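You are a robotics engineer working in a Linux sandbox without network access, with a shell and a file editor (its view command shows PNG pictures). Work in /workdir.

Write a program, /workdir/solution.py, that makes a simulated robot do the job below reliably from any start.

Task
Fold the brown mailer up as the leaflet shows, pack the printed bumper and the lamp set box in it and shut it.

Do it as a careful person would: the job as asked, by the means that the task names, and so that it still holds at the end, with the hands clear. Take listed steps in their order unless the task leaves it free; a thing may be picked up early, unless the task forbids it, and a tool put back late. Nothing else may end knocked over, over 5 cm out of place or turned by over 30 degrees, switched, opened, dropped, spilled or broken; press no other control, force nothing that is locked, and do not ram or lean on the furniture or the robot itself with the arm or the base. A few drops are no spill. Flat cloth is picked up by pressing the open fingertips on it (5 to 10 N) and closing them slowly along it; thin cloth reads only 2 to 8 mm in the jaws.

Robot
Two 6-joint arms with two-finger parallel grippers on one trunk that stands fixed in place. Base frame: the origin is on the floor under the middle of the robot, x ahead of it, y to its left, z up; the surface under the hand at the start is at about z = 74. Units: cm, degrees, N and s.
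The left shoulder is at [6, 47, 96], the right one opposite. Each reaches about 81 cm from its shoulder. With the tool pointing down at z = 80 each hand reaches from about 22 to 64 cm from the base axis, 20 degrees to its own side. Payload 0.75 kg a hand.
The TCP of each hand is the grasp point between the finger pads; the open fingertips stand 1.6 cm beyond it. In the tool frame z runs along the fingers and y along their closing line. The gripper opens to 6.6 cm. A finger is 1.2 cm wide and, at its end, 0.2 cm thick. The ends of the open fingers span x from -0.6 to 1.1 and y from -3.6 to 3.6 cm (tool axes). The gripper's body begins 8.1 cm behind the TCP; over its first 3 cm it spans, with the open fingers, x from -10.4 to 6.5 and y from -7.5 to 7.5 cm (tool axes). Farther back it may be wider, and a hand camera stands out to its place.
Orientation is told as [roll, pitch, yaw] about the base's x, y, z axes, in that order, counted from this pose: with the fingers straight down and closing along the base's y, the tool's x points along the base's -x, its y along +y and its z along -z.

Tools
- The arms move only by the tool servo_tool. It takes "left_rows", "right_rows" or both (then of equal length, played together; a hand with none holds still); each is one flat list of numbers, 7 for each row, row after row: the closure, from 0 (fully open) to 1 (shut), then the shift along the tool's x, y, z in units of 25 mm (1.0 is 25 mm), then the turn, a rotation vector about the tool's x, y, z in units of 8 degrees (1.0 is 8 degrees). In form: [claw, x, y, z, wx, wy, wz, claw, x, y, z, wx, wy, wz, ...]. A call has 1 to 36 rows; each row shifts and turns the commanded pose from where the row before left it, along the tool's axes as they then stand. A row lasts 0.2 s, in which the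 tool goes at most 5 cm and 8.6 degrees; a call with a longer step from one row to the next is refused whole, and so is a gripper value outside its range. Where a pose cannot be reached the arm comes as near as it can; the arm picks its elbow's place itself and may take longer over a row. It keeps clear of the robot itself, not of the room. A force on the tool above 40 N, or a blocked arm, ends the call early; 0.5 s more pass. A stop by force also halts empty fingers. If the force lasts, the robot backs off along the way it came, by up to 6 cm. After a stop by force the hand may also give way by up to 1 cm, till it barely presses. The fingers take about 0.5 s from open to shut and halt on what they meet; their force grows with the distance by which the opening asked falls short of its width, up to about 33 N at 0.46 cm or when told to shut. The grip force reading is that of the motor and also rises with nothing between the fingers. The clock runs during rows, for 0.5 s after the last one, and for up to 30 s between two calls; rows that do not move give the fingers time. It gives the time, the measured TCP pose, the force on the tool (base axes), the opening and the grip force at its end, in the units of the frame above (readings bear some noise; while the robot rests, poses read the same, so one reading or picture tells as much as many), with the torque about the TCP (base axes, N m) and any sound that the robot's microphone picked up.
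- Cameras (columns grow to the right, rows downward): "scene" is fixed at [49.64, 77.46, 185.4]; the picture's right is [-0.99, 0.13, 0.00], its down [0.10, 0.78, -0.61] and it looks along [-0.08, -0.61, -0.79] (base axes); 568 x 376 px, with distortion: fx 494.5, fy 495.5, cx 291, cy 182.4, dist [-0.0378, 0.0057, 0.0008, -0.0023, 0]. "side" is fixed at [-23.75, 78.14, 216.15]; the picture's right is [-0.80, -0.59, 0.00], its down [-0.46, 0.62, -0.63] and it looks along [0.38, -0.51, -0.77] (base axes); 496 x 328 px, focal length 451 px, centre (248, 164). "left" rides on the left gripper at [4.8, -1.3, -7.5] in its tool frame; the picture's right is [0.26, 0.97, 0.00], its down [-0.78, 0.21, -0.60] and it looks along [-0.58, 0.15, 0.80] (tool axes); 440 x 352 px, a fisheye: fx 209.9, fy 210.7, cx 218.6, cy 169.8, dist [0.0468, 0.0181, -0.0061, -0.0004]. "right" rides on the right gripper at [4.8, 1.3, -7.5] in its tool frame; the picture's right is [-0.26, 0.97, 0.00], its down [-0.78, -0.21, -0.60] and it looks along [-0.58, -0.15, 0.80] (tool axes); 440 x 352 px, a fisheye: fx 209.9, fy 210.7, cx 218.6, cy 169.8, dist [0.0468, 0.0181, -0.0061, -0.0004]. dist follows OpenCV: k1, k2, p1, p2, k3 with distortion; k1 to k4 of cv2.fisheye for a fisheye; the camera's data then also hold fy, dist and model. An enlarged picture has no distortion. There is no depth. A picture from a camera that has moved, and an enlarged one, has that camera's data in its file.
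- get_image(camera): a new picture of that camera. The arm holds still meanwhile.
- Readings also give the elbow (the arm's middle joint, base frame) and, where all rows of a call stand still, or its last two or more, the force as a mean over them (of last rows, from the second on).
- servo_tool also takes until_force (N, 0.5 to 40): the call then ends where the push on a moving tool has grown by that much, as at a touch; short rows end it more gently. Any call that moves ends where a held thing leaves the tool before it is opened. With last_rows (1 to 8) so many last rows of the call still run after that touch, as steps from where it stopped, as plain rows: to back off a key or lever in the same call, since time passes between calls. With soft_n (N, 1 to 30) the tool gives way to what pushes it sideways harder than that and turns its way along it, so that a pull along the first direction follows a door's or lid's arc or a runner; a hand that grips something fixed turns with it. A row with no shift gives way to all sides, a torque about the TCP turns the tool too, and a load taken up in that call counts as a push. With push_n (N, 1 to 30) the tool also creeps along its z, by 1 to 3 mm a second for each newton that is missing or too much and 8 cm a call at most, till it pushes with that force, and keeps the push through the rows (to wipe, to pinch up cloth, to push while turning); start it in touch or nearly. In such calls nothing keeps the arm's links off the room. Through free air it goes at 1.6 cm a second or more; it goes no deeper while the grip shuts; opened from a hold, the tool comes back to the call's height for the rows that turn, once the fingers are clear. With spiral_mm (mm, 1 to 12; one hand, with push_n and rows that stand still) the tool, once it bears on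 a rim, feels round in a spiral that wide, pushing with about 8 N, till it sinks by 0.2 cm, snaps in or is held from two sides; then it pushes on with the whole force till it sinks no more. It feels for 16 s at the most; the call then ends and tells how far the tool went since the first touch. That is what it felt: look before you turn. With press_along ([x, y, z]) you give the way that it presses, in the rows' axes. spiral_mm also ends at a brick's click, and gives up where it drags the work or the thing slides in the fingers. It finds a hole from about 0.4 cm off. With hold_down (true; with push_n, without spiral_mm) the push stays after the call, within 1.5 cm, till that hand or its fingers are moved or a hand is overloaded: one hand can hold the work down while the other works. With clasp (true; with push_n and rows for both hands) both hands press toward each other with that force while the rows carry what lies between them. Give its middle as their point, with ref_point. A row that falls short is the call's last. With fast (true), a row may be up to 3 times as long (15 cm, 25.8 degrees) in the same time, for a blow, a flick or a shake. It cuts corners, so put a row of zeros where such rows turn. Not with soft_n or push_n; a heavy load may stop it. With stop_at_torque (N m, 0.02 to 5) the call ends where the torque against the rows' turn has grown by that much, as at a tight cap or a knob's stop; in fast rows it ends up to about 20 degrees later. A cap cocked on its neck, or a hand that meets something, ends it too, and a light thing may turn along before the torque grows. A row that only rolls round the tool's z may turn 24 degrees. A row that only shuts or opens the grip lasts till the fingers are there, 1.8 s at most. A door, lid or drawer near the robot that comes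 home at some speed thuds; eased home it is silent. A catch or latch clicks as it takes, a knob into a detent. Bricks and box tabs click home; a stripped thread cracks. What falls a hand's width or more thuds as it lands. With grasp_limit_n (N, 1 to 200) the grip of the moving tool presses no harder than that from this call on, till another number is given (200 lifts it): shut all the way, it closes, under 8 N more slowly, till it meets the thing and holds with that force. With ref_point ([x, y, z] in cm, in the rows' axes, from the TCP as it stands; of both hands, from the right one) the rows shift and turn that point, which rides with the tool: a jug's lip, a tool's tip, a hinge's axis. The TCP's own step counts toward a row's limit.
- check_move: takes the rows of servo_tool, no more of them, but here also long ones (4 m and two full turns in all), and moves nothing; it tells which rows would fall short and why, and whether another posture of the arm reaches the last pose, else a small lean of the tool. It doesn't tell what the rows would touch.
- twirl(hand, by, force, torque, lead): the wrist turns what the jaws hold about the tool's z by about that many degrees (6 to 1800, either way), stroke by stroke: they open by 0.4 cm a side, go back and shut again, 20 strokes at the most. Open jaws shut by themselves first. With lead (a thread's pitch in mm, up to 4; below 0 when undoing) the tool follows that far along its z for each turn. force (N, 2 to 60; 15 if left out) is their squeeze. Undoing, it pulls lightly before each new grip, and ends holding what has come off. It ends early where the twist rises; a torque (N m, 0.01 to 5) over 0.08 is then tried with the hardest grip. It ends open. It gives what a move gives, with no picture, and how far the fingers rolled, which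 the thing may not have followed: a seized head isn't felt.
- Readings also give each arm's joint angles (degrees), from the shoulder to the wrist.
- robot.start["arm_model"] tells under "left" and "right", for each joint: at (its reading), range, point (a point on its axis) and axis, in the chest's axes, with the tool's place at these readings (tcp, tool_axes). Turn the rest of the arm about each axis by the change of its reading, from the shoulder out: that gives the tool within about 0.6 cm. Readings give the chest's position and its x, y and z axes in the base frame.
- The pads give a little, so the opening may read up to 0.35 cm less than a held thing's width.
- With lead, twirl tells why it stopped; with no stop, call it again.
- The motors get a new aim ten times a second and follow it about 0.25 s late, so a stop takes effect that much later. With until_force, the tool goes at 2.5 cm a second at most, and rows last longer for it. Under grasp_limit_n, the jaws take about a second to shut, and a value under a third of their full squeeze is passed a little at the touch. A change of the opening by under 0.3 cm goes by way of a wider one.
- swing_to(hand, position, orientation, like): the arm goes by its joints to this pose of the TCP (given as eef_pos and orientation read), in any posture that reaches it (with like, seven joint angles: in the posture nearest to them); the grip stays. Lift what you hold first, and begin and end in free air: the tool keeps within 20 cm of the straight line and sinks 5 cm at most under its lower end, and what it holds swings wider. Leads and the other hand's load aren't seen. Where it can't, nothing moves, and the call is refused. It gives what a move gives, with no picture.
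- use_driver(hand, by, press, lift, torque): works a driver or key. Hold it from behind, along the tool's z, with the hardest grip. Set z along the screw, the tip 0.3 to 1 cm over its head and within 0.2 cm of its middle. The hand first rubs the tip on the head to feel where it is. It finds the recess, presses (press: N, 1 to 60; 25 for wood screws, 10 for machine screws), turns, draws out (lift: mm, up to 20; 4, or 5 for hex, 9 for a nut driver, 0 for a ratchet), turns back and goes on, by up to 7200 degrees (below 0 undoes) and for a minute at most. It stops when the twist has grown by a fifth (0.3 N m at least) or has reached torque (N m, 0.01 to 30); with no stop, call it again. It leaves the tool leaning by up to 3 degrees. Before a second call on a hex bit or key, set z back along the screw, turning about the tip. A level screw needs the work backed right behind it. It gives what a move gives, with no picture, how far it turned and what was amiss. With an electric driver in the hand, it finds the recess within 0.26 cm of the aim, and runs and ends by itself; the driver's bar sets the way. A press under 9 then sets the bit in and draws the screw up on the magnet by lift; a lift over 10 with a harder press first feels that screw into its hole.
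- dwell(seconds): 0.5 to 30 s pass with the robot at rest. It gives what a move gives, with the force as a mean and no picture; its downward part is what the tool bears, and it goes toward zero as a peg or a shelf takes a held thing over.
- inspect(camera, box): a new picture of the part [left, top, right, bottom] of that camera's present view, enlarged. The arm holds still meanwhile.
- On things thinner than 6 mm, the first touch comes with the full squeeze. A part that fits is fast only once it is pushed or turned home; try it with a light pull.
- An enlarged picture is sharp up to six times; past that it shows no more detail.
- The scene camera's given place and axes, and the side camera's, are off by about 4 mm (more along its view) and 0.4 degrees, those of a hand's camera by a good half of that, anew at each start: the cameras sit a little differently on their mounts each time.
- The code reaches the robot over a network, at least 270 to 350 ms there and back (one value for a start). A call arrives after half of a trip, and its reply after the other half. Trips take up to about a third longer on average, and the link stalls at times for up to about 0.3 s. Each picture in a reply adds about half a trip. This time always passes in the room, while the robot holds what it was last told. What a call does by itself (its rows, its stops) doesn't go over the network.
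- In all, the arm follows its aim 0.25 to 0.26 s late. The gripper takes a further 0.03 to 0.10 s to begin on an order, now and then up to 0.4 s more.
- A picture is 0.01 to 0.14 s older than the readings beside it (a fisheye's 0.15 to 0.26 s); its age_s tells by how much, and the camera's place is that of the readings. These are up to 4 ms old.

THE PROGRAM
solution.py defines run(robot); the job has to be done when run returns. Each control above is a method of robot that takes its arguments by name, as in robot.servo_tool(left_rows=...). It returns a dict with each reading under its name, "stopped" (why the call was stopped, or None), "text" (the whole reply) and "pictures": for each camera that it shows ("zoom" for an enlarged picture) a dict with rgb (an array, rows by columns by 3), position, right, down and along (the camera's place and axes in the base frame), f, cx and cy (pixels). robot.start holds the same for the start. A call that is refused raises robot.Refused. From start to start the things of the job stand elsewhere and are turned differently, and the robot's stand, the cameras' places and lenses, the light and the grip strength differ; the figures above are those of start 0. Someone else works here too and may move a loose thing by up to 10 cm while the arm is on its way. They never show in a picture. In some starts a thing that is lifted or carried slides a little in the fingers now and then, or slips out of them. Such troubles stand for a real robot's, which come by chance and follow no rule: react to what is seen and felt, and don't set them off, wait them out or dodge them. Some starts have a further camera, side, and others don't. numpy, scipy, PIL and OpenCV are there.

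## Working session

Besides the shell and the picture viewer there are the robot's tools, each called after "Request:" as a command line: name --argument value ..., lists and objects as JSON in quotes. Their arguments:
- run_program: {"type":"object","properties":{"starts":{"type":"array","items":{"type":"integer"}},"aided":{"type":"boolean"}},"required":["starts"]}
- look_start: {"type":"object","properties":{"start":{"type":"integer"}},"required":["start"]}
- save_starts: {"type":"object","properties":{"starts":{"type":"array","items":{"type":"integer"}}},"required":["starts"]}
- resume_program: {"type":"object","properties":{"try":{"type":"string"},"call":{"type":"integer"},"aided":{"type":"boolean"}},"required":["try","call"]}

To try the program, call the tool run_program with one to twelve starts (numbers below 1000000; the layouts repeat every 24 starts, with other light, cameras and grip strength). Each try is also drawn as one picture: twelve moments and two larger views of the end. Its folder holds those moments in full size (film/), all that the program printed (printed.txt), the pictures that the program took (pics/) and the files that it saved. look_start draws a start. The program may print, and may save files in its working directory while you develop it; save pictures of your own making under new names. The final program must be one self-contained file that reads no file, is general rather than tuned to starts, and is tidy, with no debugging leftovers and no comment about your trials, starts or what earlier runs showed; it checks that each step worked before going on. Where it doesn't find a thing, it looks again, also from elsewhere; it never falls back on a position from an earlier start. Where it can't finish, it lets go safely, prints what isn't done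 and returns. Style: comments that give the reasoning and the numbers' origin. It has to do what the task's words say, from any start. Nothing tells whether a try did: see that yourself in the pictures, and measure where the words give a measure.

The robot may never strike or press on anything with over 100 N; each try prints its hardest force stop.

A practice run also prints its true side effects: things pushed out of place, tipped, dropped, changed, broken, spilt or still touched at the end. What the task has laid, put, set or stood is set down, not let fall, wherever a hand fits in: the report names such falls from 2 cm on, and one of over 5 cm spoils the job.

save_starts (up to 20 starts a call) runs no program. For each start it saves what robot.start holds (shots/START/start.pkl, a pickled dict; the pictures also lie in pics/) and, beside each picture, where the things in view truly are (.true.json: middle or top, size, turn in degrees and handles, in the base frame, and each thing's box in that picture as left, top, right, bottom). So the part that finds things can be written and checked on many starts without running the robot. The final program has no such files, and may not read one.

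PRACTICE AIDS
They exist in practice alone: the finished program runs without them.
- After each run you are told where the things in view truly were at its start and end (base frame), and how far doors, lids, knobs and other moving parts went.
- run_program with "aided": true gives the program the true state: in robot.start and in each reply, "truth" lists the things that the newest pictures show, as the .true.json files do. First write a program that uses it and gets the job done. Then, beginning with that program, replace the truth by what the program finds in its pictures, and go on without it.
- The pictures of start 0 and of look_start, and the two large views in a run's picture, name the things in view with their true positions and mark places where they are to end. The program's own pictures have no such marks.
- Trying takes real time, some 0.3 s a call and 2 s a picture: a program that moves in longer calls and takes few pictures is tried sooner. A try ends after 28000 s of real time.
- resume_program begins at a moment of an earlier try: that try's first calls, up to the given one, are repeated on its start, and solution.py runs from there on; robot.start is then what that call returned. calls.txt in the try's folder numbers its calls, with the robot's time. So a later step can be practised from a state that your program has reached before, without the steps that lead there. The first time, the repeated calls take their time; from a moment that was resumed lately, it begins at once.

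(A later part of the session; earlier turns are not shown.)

```bash
cd /workdir && ls runs | tail -15 && wc -l src/*.py dev/*.py
```

```text
066_start20
066_start3
066_start5
066_start78
066_start9
067_start10
067_start11
067_start12
067_start14
067_start17
067_start19
067_start20
067_start21
067_start23
067_start4
   199 src/a_core.py
   329 src/b_see.py
   313 src/c_fold.py
   220 src/d_shut.py
    62 src/e_job.py
    88 dev/bot.py
    21 dev/cal.py
    28 dev/cal2.py
    19 dev/cal3.py
   114 dev/devlib.py
    23 dev/e1.py
    17 dev/e2.py
    14 dev/e3.py
    11 dev/f0.py
    33 dev/f1.py
    25 dev/f2.py
    27 dev/f3.py
    12 dev/f4.py
    16 dev/f5.py
    36 dev/f6.py
    44 dev/g.py
    33 dev/h.py
    20 dev/i.py
    33 dev/idk.py
    24 dev/j.py
    18 dev/kin.py
   124 dev/lib.py
    33 dev/mock.py
    14 dev/mont.py
    16 dev/opt.py
    37 dev/p1.py
    40 dev/p2.py
     2 dev/r1.py
     5 dev/r2.py
     6 dev/r3.py
    13 dev/rect.py
    12 dev/rest.py
    27 dev/t_look.py
    11 dev/t_search.py
    13 dev/t_spot.py
    20 dev/t_tray.py
    16 dev/top.py
  2168 total
```

```bash
cd /workdir && cat src/a_core.py
```

```text
import re

import cv2
import numpy as np
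from scipy.spatial.transform import Rotation as Rot

SIDE = {'left': 1, 'right': -1}
OTHER = {'left': 'right', 'right': 'left'}
TABLE = 74.0
OPEN = 6.6
DOWN = np.diag([-1., 1., -1.])
TIP = np.array([0.25, 0., 1.6])
UPPER, FORE, HAND = 30.59, 30.0, 19.97
PLAY = np.array([0.22, 1.15, 0.5, 0.3, 0.35, 0.3])
SAG = np.array([0., -0.2, 0., 0., 0., 0.])


def rot(axes, angles):
    return Rot.from_euler(axes, angles, degrees=True).as_matrix()


def unit(v):
    return np.asarray(v, float) / np.linalg.norm(v)


def angle_of(R):
    return np.degrees(Rot.from_matrix(R).magnitude())


def wrap(deg):
    return (deg + 180) % 360 - 180


def polar(r, deg):
    return r * np.cos(np.radians(deg)), r * np.sin(np.radians(deg))


def ik(hand, tip, R):
    s = SIDE[hand]
    w = tip - R @ TIP - HAND * R[:, 2] - [6., 47. * s, 96.]
    azimuth, far = np.arctan2(w[1], w[0]), np.linalg.norm(w)
    d = min(far, UPPER + FORE - 1e-3)
    line = np.arctan2(np.hypot(w[0], w[1]), w[2])
    upper = line - np.arccos((UPPER**2 + d**2 - FORE**2) / (2 * UPPER * d))
    fore = line + np.arccos((FORE**2 + d**2 - UPPER**2) / (2 * FORE * d))
    wrist = Rot.from_matrix(Rot.from_euler('ZY', [azimuth, fore]).as_matrix().T @ R).as_euler('ZYZ', degrees=True)
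    shoulder = np.degrees(upper) - 11.31
    return np.array([-s * np.degrees(azimuth), shoulder, np.degrees(fore) - shoulder, -s * wrist[0], wrist[1], -s * wrist[2]]), far


def fk(hand, q):
    s = SIDE[hand]
    azimuth, upper, fore = np.radians([-s * q[0], q[1] + 11.31, q[1] + q[2]])
    out = UPPER * np.sin(upper) + FORE * np.sin(fore)
    wrist = np.array([6 + out * np.cos(azimuth), 47 * s + out * np.sin(azimuth), 96 + UPPER * np.cos(upper) + FORE * np.cos(fore)])
    R = Rot.from_euler('ZY', [azimuth, fore]).as_matrix() @ rot('ZYZ', [-s * q[3], q[4], -s * q[5]])
    return wrist + HAND * R[:, 2] + R @ TIP, R


def attitude(hand, heading, back, out, roll):
    s = SIDE[hand]
    return rot('ZYX', [heading, back, -s * out]) @ rot('Z', s * roll) @ DOWN


def P(x, y, z, back=0., out=0., roll=0., gap=OPEN, jaw=0):
    """Way point in the mailer's frame, written for the left hand (the right one mirrors y)."""
    return np.array([x, y, z, back, out, roll, gap, jaw], float)


class Arms:
    def __init__(self, robot):
        self.robot, self.reply, self.clicks, self.carrying = robot, robot.start, 0, False
        self.origin, self.heading = np.array([35., 0., TABLE]), 0.
        self.goal, self.sent, self.slack, self.error = {}, {}, {}, {}
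        for hand in SIDE:
            self.goal[hand] = np.r_[np.zeros(7), self.reply[hand + '_width']]
            self.error[hand] = np.zeros(15)
            self.restart(hand)

    def call(self, name, **args):
        reply = getattr(self.robot, name)(**args)
        if 'left_eef_pos' in reply:
            self.reply = reply
        self.clicks += 'click' in reply['text']
        return reply

    def raw(self, hand):
        R = rot('xyz', self.reply[hand + '_orientation']) @ DOWN
        return np.array(self.reply[hand + '_eef_pos']) + R @ TIP, R

    def read(self, hand):
        (tip, R), error = self.raw(hand), self.error[hand]
        q = ik(hand, tip, R)[0]
        (p0, R0), (p1, R1) = fk(hand, q), fk(hand, q + error[:6])
        return tip + p1 - p0 + error[6:9], R1 @ R0.T @ R

    def restart(self, hand):
        self.sent[hand], (tip, R) = self.raw(hand), self.read(hand)
        s, g = SIDE[hand], self.goal[hand]
        back, out, roll = Rot.from_matrix(rot('Z', -g[3]) @ R @ DOWN).as_euler('YXZ', degrees=True)
        self.goal[hand] = np.r_[tip, g[3], back, -s * out, (s * roll - g[6] + 180) % 360 - 180 + g[6], g[7]]
        self.slack[hand] = np.zeros(6)

    def world(self, p):
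        return self.origin + rot('Z', self.heading) @ np.asarray(p, float)

    def local(self, p):
        return rot('Z', -self.heading) @ (np.asarray(p, float) - self.origin)

    def resolve(self, hand, p, frame=None):
        s, (origin, heading) = SIDE[hand], frame or (self.origin, self.heading)
        R = attitude(hand, heading, *p[3:6])
        tip = origin + rot('Z', heading) @ [p[0], s * p[1], p[2]] - s * p[7] * p[6] / 2 * R[:, 1]
        return np.r_[tip, heading, p[3:7]]

    def pose(self, hand, g):
        return g[:3], attitude(hand, *g[3:7])

    def move(self, paths, speed=12., turn=40., frame=None, **options):
        legs = max(len(p) for p in paths.values())
        steps = {h: [] for h in paths}
        at = {h: self.goal[h] for h in paths}
        for i in range(legs):
            to = {h: self.resolve(h, p[min(i, len(p) - 1)], frame) for h, p in paths.items()}
            n = int(np.ceil(max(max(np.linalg.norm((to[h] - at[h])[:3]) / speed, np.linalg.norm((to[h] - at[h])[3:7]) / turn,
                                    abs(to[h][7] - at[h][7]) / 10, 0.2) for h in paths) / 0.2 - 1e-6))
            for h in paths:
                steps[h] += [at[h] + (to[h] - at[h]) * (j + 1) / n for j in range(n)]
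            at = to
        return self.follow(steps, **options)

    def go(self, hand, path, *pace, **options):
        return self.move({hand: path}, *pace, **options)

    def both(self, path, *pace, **options):
        return self.move({hand: path for hand in SIDE}, *pace, **options)

    def step(self, hand, moves, *pace, **options):
        """Way points (x, z, gap) counted from the hand's present goal, in its present attitude."""
        g = self.goal[hand]
        return self.go(hand, [P(x, 0, z, *g[4:7], gap) for x, z, gap in moves], *pace, frame=(g[:3], g[3]), **options)

    def lag(self, hand):
        return rot('Z', -self.heading) @ (self.read(hand)[0] - self.goal[hand][:3]) * [1, SIDE[hand], 1]

    def width(self, hand):
        return self.reply[hand + '_width']

    def follow(self, steps, **options):
        rows, step_of_row = {h: [] for h in steps}, []
        joints = {h: ik(h, self.goal[h][:3] - self.error[h][6:9], self.pose(h, self.goal[h])[1])[0] for h in steps}
        for i in range(len(next(iter(steps.values())))):
            aim = {}
            for h in steps:
                tip, R = self.pose(h, steps[h][i])
                q = ik(h, tip - self.error[h][6:9], R)[0]
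                self.slack[h] = np.clip(self.slack[h] + (q - joints[h]) / 0.08, -1, 1)
                joints[h], aim[h] = q, fk(h, q - self.error[h][:6] + self.slack[h] * PLAY + SAG)
            n = int(np.ceil(max(max(np.linalg.norm(aim[h][0] - self.sent[h][0]) / 4.6, angle_of(self.sent[h][1].T @ aim[h][1]) / 8.4, 1) for h in steps)))
            step_of_row += [i] * n
            for h in steps:
                (p0, R0), (p1, R1) = self.sent[h], aim[h]
                twist = Rot.from_matrix(R0.T @ R1).as_rotvec() / n
                for j in range(1, n + 1):
                    p, R = self.sent[h]
                    pn, Rn = p0 + (p1 - p0) * j / n, R0 @ Rot.from_rotvec(twist * j).as_matrix()
                    shift = R.T @ (pn - Rn @ TIP - p + R @ TIP)
                    rows[h].append([float(np.clip(1 - steps[h][i][7] / OPEN, 0, 1)), *(shift / 2.5), *(np.degrees(twist) / 8)])
                    self.sent[h] = pn, Rn
                self.goal[h] = steps[h][i]
        for i in range(0, len(step_of_row), 36):
            reply = self.call('servo_tool', **{h + '_rows': [float(v) for row in rows[h][i:i + 36] for v in row] for h in rows}, **options)
            if reply['stopped'] or 'short' in reply['text']:
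                for h in SIDE:
                    self.restart(h)
                # Card that slides out from between the fingers ends a call too; that is no trouble unless a thing is being carried.
                slid = re.search(r'row (\d+).*left the tool', reply['stopped'] or '')
                if not slid or self.carrying:
                    return False
                done = step_of_row[min(i + int(slid[1]), len(step_of_row)) - 1]
                return self.follow({h: path[done:] for h, path in steps.items()}, **options)
        return True

    def press(self, hand, newton, rows=8):
        along = self.sent[hand][1].T @ [0., 0., -1.]
        claw = float(np.clip(1 - self.goal[hand][7] / OPEN, 0, 1))
        reply = self.call('servo_tool', **{hand + '_rows': [claw, 0, 0, 0, 0, 0, 0] * rows}, push_n=newton,
                          press_along=[float(v) for v in along], hold_down=True)
        return not reply['stopped']

    def wait(self, seconds):
        self.call('dwell', seconds=seconds)

    def settle(self, hand):
        """In free air: take the gap between reading and goal as an error in the command last sent."""
        tip, R = self.read(hand)
        goal_tip, goal_R = self.pose(hand, self.goal[hand])
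        p, Rs = self.sent[hand]
        self.sent[hand] = p + tip - goal_tip, R @ goal_R.T @ Rs
```

```bash
cd /workdir && cat src/c_fold.py
```

```text
class Unfinished(Exception):
    pass


def framed(tip, R, gap, jaw, near):
    back, out, roll = Rot.from_matrix(R @ DOWN).as_euler('YXZ', degrees=True)
    return P(*tip, back, -out, wrap(roll - near) + near, gap, jaw)


def on_ear(end, wall, ear, spin, gap=0., jaw=0, away=0., dy=0.):
    c, s = polar(1, wall)
    up, inward, Y = np.array([end * c, 0, s]), np.array([-end * s, 0, c]), np.array([0, 1., 0])
    c, s = polar(1, ear)
    along, normal = c * Y + s * inward, c * inward - s * Y
    c, s = polar(1, spin)
    z = -(c * along + s * up)
    tip = np.array([5.15 * end, 8.5 + dy, 0.15]) + 2.3 * up + 2.1 * along - away * z
    return framed(tip, np.c_[np.cross(-normal, z), -normal, z], gap, jaw, -60 * end)


FRONT, BACK = -1, 1
ROOM = np.array([0, 0, TABLE]), 0.
NAME = {FRONT: 'front', BACK: 'back'}
SWING = {FRONT: (48, [0, 50, 90, 110, 140], [85, 85, 0, -25, -40]),
         BACK: (35, [0, 30, 60, 90, 110, 140, 162], [80, 72, 38, -5, -45, -58, -72])}
SURVEY = [P(0, 14, 12, 0, 10, 0), P(0, 11, 10, -20, 0, 0), P(0, 11, 10, 20, 0, 0), P(-5, 8, 5, 0, 25, 90), P(0, 14, 8, 0, 20, -90),
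          P(3, 9, 5, -5, 65, -90), P(5, 11, 4, 7, 55, -99), P(-1, 11, 7, 0, 8, -180)]


class Folder(Eyes):
    def hover(self):
        """Both hands over the near half of the mailer (the cameras look ahead), as far as both reach."""
        middle = np.clip(self.world([4, 0, 0]) - [5, 0, 0], [28, -8, TABLE], [41, 8, TABLE])
        self.both([P(0, 14, 16, 0, 10, 0)], 20, 80, frame=(middle, 0.))

    def find_blank(self):
        for x, y in ((32, 18), (28, 28), (38, 14)):
            self.both([P(x, y, 28)], 20, 80, frame=ROOM)
            views = self.fixed_views() + [self.view(hand) for hand in SIDE]
            guesses = [view.search(pieces(), [40, 0], 26, np.arange(-180, 180, 3.)) for view in views]
            _, self.origin, self.heading = max(guesses, key=lambda guess: guess[0])
            self.hover()
            # Only the lid tells the mailer's two ends apart, so each guess is also tried half a turn round.
            if self.adopt([(origin, heading + turn) for _, origin, heading in guesses for turn in (0, 180)], self.pictures(*SIDE)):
                return
        raise Unfinished('the mailer was not found')

    def on_card(self, point):
        x, y = self.local(point)[:2]
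        if self.standing and x < 0:
            return False
        return -9.5 < x < 19.5 and abs(y) < 6.8 or abs(x) < 3.8 and abs(y) < 19.5 or abs(x) < 9.3 and abs(y) < 11.3

    def drag(self, x, y):
        F = lambda z: P(0, 10, z, 0, 8, 0, 0)
        for attempt in range(10):
            self.heading = wrap(self.heading)
            pivot = self.world([4, 0, 0])
            shift, turn = [x + 4, y, TABLE] - pivot, float(np.clip(-self.heading, -50, 50))
            if np.linalg.norm(shift) < 1.2 + 0.1 * attempt and abs(turn) < 3 + 0.3 * attempt:
                return
            if np.linalg.norm(shift) > 4 and abs(turn) > 40:
                turn = 0.
            carried = lambda p: pivot + shift + rot('Z', turn) @ (p - pivot)
            span = rot('Z', -turn / 2) @ [0, 10, 0]
            spots = [pivot + [i, j, 0] for i in range(-10, 11) for j in range(-10, 11)]
            spot = min((p for p in spots if self.on_card(p + span) and self.on_card(p - span)),
                       key=lambda p: sum(((q - [38, 0, TABLE])**2).sum() for q in (p, carried(p))))
            lead, depth = [F(9), F(1.5), F(1), F(0.4)], {hand: 0. for hand in SIDE}
            for _ in range(6):
                self.move({hand: lead + [F(depth[hand])] for hand in SIDE}, 20, frame=(spot, -turn / 2), tag='dpress')
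                lead, lack = [], {hand: max(0, 0.5 - self.lag(hand)[2]) for hand in SIDE}
                if max(lack.values()) < 0.12:
                    break
                depth = {hand: depth[hand] - lack[hand] for hand in SIDE}
            grip = lambda: ((self.read('left')[0] + self.read('right')[0]) / 2 * [1, 1, 0],
                            np.degrees(np.arctan2(*((self.read('left')[0] - self.read('right')[0])[:2] * [-1, 1]))))
            (start, start_angle), aim, aim_angle = grip(), carried(spot), turn / 2
            for _ in range(2):
                moved = self.move({hand: [F(depth[hand])] for hand in SIDE}, 6, 18, frame=(aim, aim_angle), tag='dragged')
                at, angle = grip()
                if not moved:
                    break
                short, short_angle = carried(start + [0, 0, TABLE]) - at - [0, 0, TABLE], start_angle + turn - angle
                aim, aim_angle = aim + np.clip(short, -1.5, 1.5), aim_angle + np.clip(short_angle, -8, 8)
            self.origin, self.heading = at + rot('Z', angle - start_angle) @ (self.origin - start), self.heading + angle - start_angle
            self.both([F(0.6), F(10)], 10, frame=(at + [0, 0, TABLE], angle))
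            if not self.refresh(*SIDE, cm=1, deg=2):
                self.hover()
                if not self.refresh(*SIDE, cm=1, deg=2):
                    raise Unfinished('the mailer was lost from sight')
        raise Unfinished('the mailer could not be slid into place')

    def survey(self):
        for pose in SURVEY:
            self.both([pose], 20, 80)
            self.refresh(*SIDE, cm=0, deg=0)
        self.both([P(0, 16, 12, 0, 10, 0)], 20, 80)

    def hold(self, hand, x, y, out):
        F = lambda z: P(x, y, z, 0, out, 0, 0)
        self.go(hand, [F(7), F(1.5), F(1), F(0.6), F(0.3)], 20)
        self.press(hand, 17)
        self.held = F, (self.origin, self.heading)

    def unhold(self, hand, z):
        self.go(hand, [self.held[0](z)], frame=self.held[1])
        self.settle(hand)

    def lift_edge(self, hand, x, edge, length, roll, push):
        floor = 0.
        F = lambda y, z, dx=0: P(x + dx, y, floor + z, 0, 8, roll, OPEN, 1 if roll == 0 else -1)
        lead = [F(edge + 1, 5), F(edge + 1.1, 1.2), F(edge + 1.15, 0.6), F(edge + 1.2, 0.2)]
        for aim in np.arange(-0.3, -1.6, -0.35):
            self.go(hand, lead + [F(edge + 1.25, aim)], 20, tag='touch')
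            lead = []
            if self.lag(hand)[2] > 0.25:
                break
        floor = aim + self.lag(hand)[2]
        lead, last, behind = [F(edge + 1.2, 0)], np.inf, 0.
        for aim in np.arange(edge - 0.7, edge - 2.8, -0.4):
            if not self.go(hand, lead + [F(aim, 0.3 * max(0, behind - 0.2), -0.35)], 3, tag='seek'):
                return None
            lead, behind = [], self.lag(hand)[1]
            felt = aim + behind
            if last - felt < 0.17 and behind > 0.6 or behind > 1.4:
                break
            last = felt
        else:
            return None
        A = lambda f, r=length, d=push, dx=-0.35: F(felt - length + polar(r, f)[0] - d, 0.3 + polar(r, f)[1], dx)
        self.go(hand, [A(f) for f in np.linspace(0, 48, 7)], 5, tag='lift')
        self.go(hand, [A(48, length, 0, 0), A(40, length + 1, 0, 0), A(20, length + 1.2, 0, 0), F(felt + 1, 0.4), F(felt + 0.3, 0.3)], 10, tag='off')
        self.go(hand, [F(felt - 0.7, 0.35), A(15, length - 0.3, 0.7, 0), A(30, length - 1, 0.7, 0), A(42, length - 1.5, 0.5, 0)], 5, tag='under')
        return felt + 0.1 - edge

    def wall(self, end):
        hand, holder, x = 'left', 'right', 7.5 * end
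        spin, walls, ears = SWING[end]
        F = lambda y, z, gap: P(x, y, z, 0, 8, 0, gap, 1)
        self.move({hand: [P(x, 14, 10, 0, 8, 0)], holder: [P(4 * end, 8, 10, 0, 18, 0, 0)]}, 20)
        for attempt in range(3):
            self.hold(holder, 4 * end, 5, 18)
            self.refresh(hand)
            dy = self.lift_edge(hand, x, 13.15, 4.65, 0, 1.2 + 0.15 * attempt) or 0.
            shut, ajar = on_ear(end, 0, 82, 15, dy=dy), on_ear(end, 0, 82, 15, 3, 1, dy=dy + 0.4)
            self.go(hand, [F(9.7 + dy, 2.2, 4.5), ajar, shut, shut], 6, tag='pinch')
            if self.width(hand) > 0.08:
                break
            self.go(hand, [ajar, ajar, F(11, 7, 4)], 10)
            self.unhold(holder, 7)
        else:
            raise Unfinished(f'the {NAME[end]} wall is not up')
        self.lying -= {(NAME[end] + ' ear', 1)}
        self.unhold(holder, 7)
        self.hold(holder, 0, 17.5, 20)
        self.refresh(hand)
        A = lambda f, *grip: on_ear(end, f, np.interp(f, [0, 30], [82, np.interp(30, walls, ears)]), *grip, dy=dy)
        self.go(hand, [A(f, 15) for f in (10, 20, 30, 40, 50, 62, 62, 62)], 6, tag='first')
        self.go(hand, [A(f, 15) for f in (50, 40, 30)] + [A(30, 15, 1.2, 1)] * 2, 6, tag='loose')
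        self.go(hand, [A(30, (15 + spin) / 2, 1.2, 1), A(30, spin, 1.2, 1), A(30, spin), A(30, spin)], 6, tag='again')
        G = lambda f, **grip: on_ear(end, f, np.interp(f, walls, ears), spin, dy=dy, **grip) - P(0, 0, np.interp(f, [135, 162], [0, 1.5]), gap=0)
        self.go(hand, [G(f) for f in np.linspace(35, 90, 12)], 6, tag='over')
        self.go(hand, [G(f) for f in np.linspace(95, 140, 10)], 6, tag='over')
        for f in np.linspace(140, walls[-1], 4)[1:]: self.go(hand, [G(f)], 6, tag='over')
        self.wait(6)
        if self.width(hand) < 0.08:
            raise Unfinished(f'the {NAME[end]} wall slipped from the fingers')
        self.go(hand, [G(f) for f in np.linspace(walls[-1], 88, 14)[1:]], 6, tag='back')
        self.go(hand, [G(88, gap=2.5), G(88, gap=2.5), G(88, gap=2.5, away=7)], 10, tag='free')
        self.settle(hand)
        self.unhold(holder, 9)
        self.lying -= {(part, s) for part in (NAME[end] + ' ear', 'front' if end == FRONT else 'lid') for s in (1, -1)}
        self.standing.append(([4.6 * end, -13.5, -1], [6.8 * end, 13.5, 6.2]))
        if end == BACK:
            self.standing.append(([5, -13, 5], [10, 13, 21]))
        self.go(hand, [P(0, 18, 12, 0, 10, 0, 0)], 20)
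        self.refresh(*SIDE, cm=1, deg=3)

    def over(self, hand, roll, gap=0.):
        """Goes to the hand's own side of the tray and rolls there."""
        self.go(hand, [P(-4, 20, 14, 0, 10, self.goal[hand][6], gap), P(-4, 20, 14, 0, 10, roll, gap)], 20, 80)

    def grab(self, hand, y=2.5, out=35, to=40.5, tilt=-1.5):
        F = lambda z, gap, x=-5.2, back=0: P(x, y, z, back, out, 90, gap)
        self.over(hand, 90, 4)
        self.go(hand, [F(9, 4.5, -5.5)], 20, 80)
        self.go(hand, [F(3.2, 4.5, -5.5), *[F(3.2, gap) for gap in np.linspace(4, 0, 11)], F(3.2, 0)], 10, tag='grab')
        self.origin, self.heading = np.array([to, 0, TABLE]), 0.
        self.go(hand, [F(3.3, 0, -5.2, tilt)], 6, 15, tag='carry')
        self.press(hand, 15)
        self.origin = self.origin + (self.read(hand)[0] - self.goal[hand][:3]) * [1, 1, 0]
        self.status('pressed', [hand])
        self.unsure(0.4, 1)

    def relax(self, hand):
        """A stop on force sets the command to the measured pose, which takes the press off without any sideways jerk."""
        self.restart(hand)
        self.step(hand, [(0, -1.2, self.goal[hand][7])], 2, until_force=1, tag='relax')

    def ungrab(self, hand):
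        self.relax(hand)
        self.step(hand, [(0, 0, 1), (0, 0, 2), (-0.3, 0, 4), (-0.3, 7, 4)], 15, tag='ungrab')
        self.over(hand, 90, 4)
        self.settle(hand)

    def inspect_side(self, hand):
        self.go(hand, [P(0, 20, 13, 0, 20, -90, OPEN)], 20, 80)
        self.settle(hand)
        self.refresh(hand, cm=0.4, deg=1.5)

    def sweep(self, hand, end, plane, hinge, low, back, radius, give):
        def B(f, rho=None):
            y, n = polar(rho or np.interp(f, [70, 110, 180], [radius, radius - 0.5, 2.3]), f)
            n += np.interp(f, [0, 30, 70, 110], [0, give, give, 0])
            gap = np.clip(n + np.interp(f, [60, 90, 110], [2.8, 1.5, 0.15]), 0, OPEN)
            return P(end * (plane - n), hinge + y, low + np.interp(f, [65, 110], [0, 0.5]), back, 65, -90, gap, -end)
        near = B(-50, 4.5)
        self.go(hand, [np.r_[near[0], 17, low + 2.4, near[3:]]], 20, 80)
        self.settle(hand)
        self.go(hand, [near], 10)
        self.go(hand, [B(f) for f in range(-30, 31, 20)], 5, tag='sweep')
        self.go(hand, [B(f) for f in range(50, 91, 20)], 5, tag='sweep')
        self.go(hand, [B(f) for f in range(110, 151, 20)], 5, tag='sweep')
        z = low + 0.5
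        self.go(hand, [P(end * (plane - 0.3), hinge - 2.3, z, back, 65, -90, 0)] * 3, 4, tag='clamp')
        if not 0.3 < self.width(hand) < 1:
            self.go(hand, [P(end * (plane + 0.5), y, z, back, 65, -90, 2.5) for y in (hinge - 2.3, hinge + 7)], 6, tag='missed')
            return False
        self.wait(3)
        self.go(hand, [B(150), B(130), B(110), B(95), P(end * (plane - 3.1), hinge + 2.5, z + 1, back, 65, -90, 5, -end),
                       P(end * (plane - 3.1), 16, z + 3.4, back, 65, -90, 3, -end)], 8, tag='free')
        return True

    def ear(self, hand, end):
        if abs(self.goal[hand][6] + 90) > 20:
            self.over(hand, -90)
        for attempt in range(3):
            self.inspect_side(hand)
            if self.sweep(hand, end, 5.28, 8.5, 3.5, -5 * end, 3.2, 0.4 + 0.25 * attempt):
                break
        else:
            raise Unfinished(f'the {hand} {NAME[end]} ear is not folded in')
        self.standing.append(([0.4 * end, 7.2 * SIDE[hand], -1], [5 * end, 9 * SIDE[hand], 5.8]))

    def nudge(self, hand):
        """Jolts let the back wall sag outward. Pushed past upright by the wing and let go slowly, it stands at about 87 degrees."""
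        F = lambda x, y=10.3: P(x, y, 12, 0, 65, -90, OPEN, 1)
        self.go(hand, [F(8.5, 17), F(8.5)], 15, 80)
        self.go(hand, [F(4.4), F(4.4)], 3, tag='nudge')
        self.go(hand, [F(6.8)], 1.2, tag='nudged')
        self.go(hand, [F(8), F(8, 17)], 12)

    def flap(self, hand):
        F = lambda y, z, gap=OPEN, jaw=-1, out=8: P(-2.8, y, z, 0, out, -180, gap, jaw)
        self.over(hand, -90, OPEN)
        self.inspect_side(hand)
        self.go(hand, [P(-2.8, 20, 14, 0, 8, -180)], 20, 80)
        for attempt in range(2):
            dy = self.lift_edge(hand, -2.8, 20.85, 5.85, -180, 1.2 + 0.15 * attempt) or 0.
            self.go(hand, [F(dy + 16.6, 3.2, 4.5), F(dy + 16.1, 3.3, 3), F(dy + 15.6, 3.4, 0, 0), F(dy + 15.6, 3.4, 0, 0)], 5, tag='pinch')
            if self.width(hand) > 0.08:
                break
            self.go(hand, [F(dy + 16.3, 3.4, 3), F(dy + 16.3, 3.4, 3), F(dy + 18, 9, 4)], 10)
        else:
            raise Unfinished(f'the {hand} side wall is not up')

        def A(outer, lean, up, gap=0., dy=0.):
            y, z = np.add(polar(5.81, outer), polar(up, lean))
            return F(dy + 8.82 + y, z + 0.15, gap, 0, 90 - lean)
        self.go(hand, [A(f, 82 + f / 8, np.interp(f, [40, 90], [3.4, 3.05]), dy=dy + 0.45 - f / 200) for f in range(10, 91, 10)], 6, tag='raise')
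        self.lying -= {('flap', SIDE[hand])}
        O = lambda y, z, gap, out=12: P(-0.9, y, z, -9, out, -180, gap, -1)
        self.go(hand, [F(8.8, 9.7, 3.4, -1, -3), O(12, 8.5, 3.4, 5), O(12.8, 5.6, 3.4), O(12, 5.4, 3.4)], 8, tag='slide')
        self.go(hand, [O(10.1, 5.8, 3.0), O(10.1, 5.8, 3.0)], 6, tag='in')
        self.go(hand, [O(10.1, 5.8, 1.5), O(10.1, 5.8, 0), O(10.1, 5.8, 0)], tag='deep')
        if self.width(hand) < 0.08:
            raise Unfinished(f'the {hand} side wall is not rolled down')
        for outer, lean in ((68, 88), (56, 98), (45, 108)):
            y, z = polar(5.55, outer)
            self.go(hand, [O(9 + y, z + 0.15, 0, 90 - lean)] * 2, 5, tag='crease')
        self.wait(2)
        self.go(hand, [O(13.8, 4.2, 3, -10)] * 2, tag='let go')
        self.go(hand, [O(14.8, 6, 4, 0), O(14.8, 12.5, 4, 0), F(19, 12.5, 3.4, 1, 10)], 12, tag='open')
        self.settle(hand)
        self.roll(hand)

    def roll(self, hand):
        I = lambda y, z, gap, out=14: P(-1.4, y, z, -7, out, -180, gap, 1)
        O = lambda z, gap, out, y=8.9: P(-1.4, y, z, -7, out, -180, gap, -1)
        C = lambda z, gap, y=8.5, out=0: P(-1.4, y, z, -7, out, -180, gap)
        T = lambda z: P(0, 8.5, z, -15, 0, -180, 0)
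        self.clicks = 0
        self.go(hand, [I(19, 6, 3.4), I(14, 6.2, 3.4), I(10.5, 6.8, 3.4), I(8.6, 7.0, 3.2)], 10, tag='upright')
        for attempt in range(3):
            wipe = [I(*p) for p in ((7.6, 6.8, 2.8), (7.2, 6.0, 2.4), (7.15, 5.2, 2.2), (7.1, 4.4, 2.0, 10))]
            wipe += [O(*p) for p in ((3.2, 2.3, 5), (2.4, 2.7, 2), (1.8, 2.9, 0))]
            if all(self.go(hand, [p, p], 4, tag='wipe') and self.lag(hand)[2] < 1.2 for p in wipe):
                for gap in (2.5, 2.0, 1.6, 1.2, 0.8):
                    self.go(hand, [O(1.8, gap, 2)] * 3, 4, tag='foot')
                self.go(hand, [O(1.3, 0.75, -2), O(0.7, 0.75, -6), O(0.7, 0.75, -6)], 3, tag='drag')
                self.go(hand, [C(1.2, 3, out=-4)] * 2, tag='loose')
            self.go(hand, [C(7.5, 3), C(7.5, 0)], 10, tag='free')
            self.settle(hand)
            self.go(hand, [T(7.3)])
            self.go(hand, [T(5.6)] * 2, 3, tag='seat')
            self.go(hand, [T(8), C(9, 3, 16, 12)], 10, tag='free')
            if self.clicks:
                return
            self.go(hand, [O(7, 6, 18, 15.5), O(3.8, 6, 18, 14.5), O(4.4, 5, 18, 11), O(5.2, 3.4, 18, 9.3)], 6, tag='again')
        raise Unfinished(f'the {hand} side wall has not clicked home')
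```

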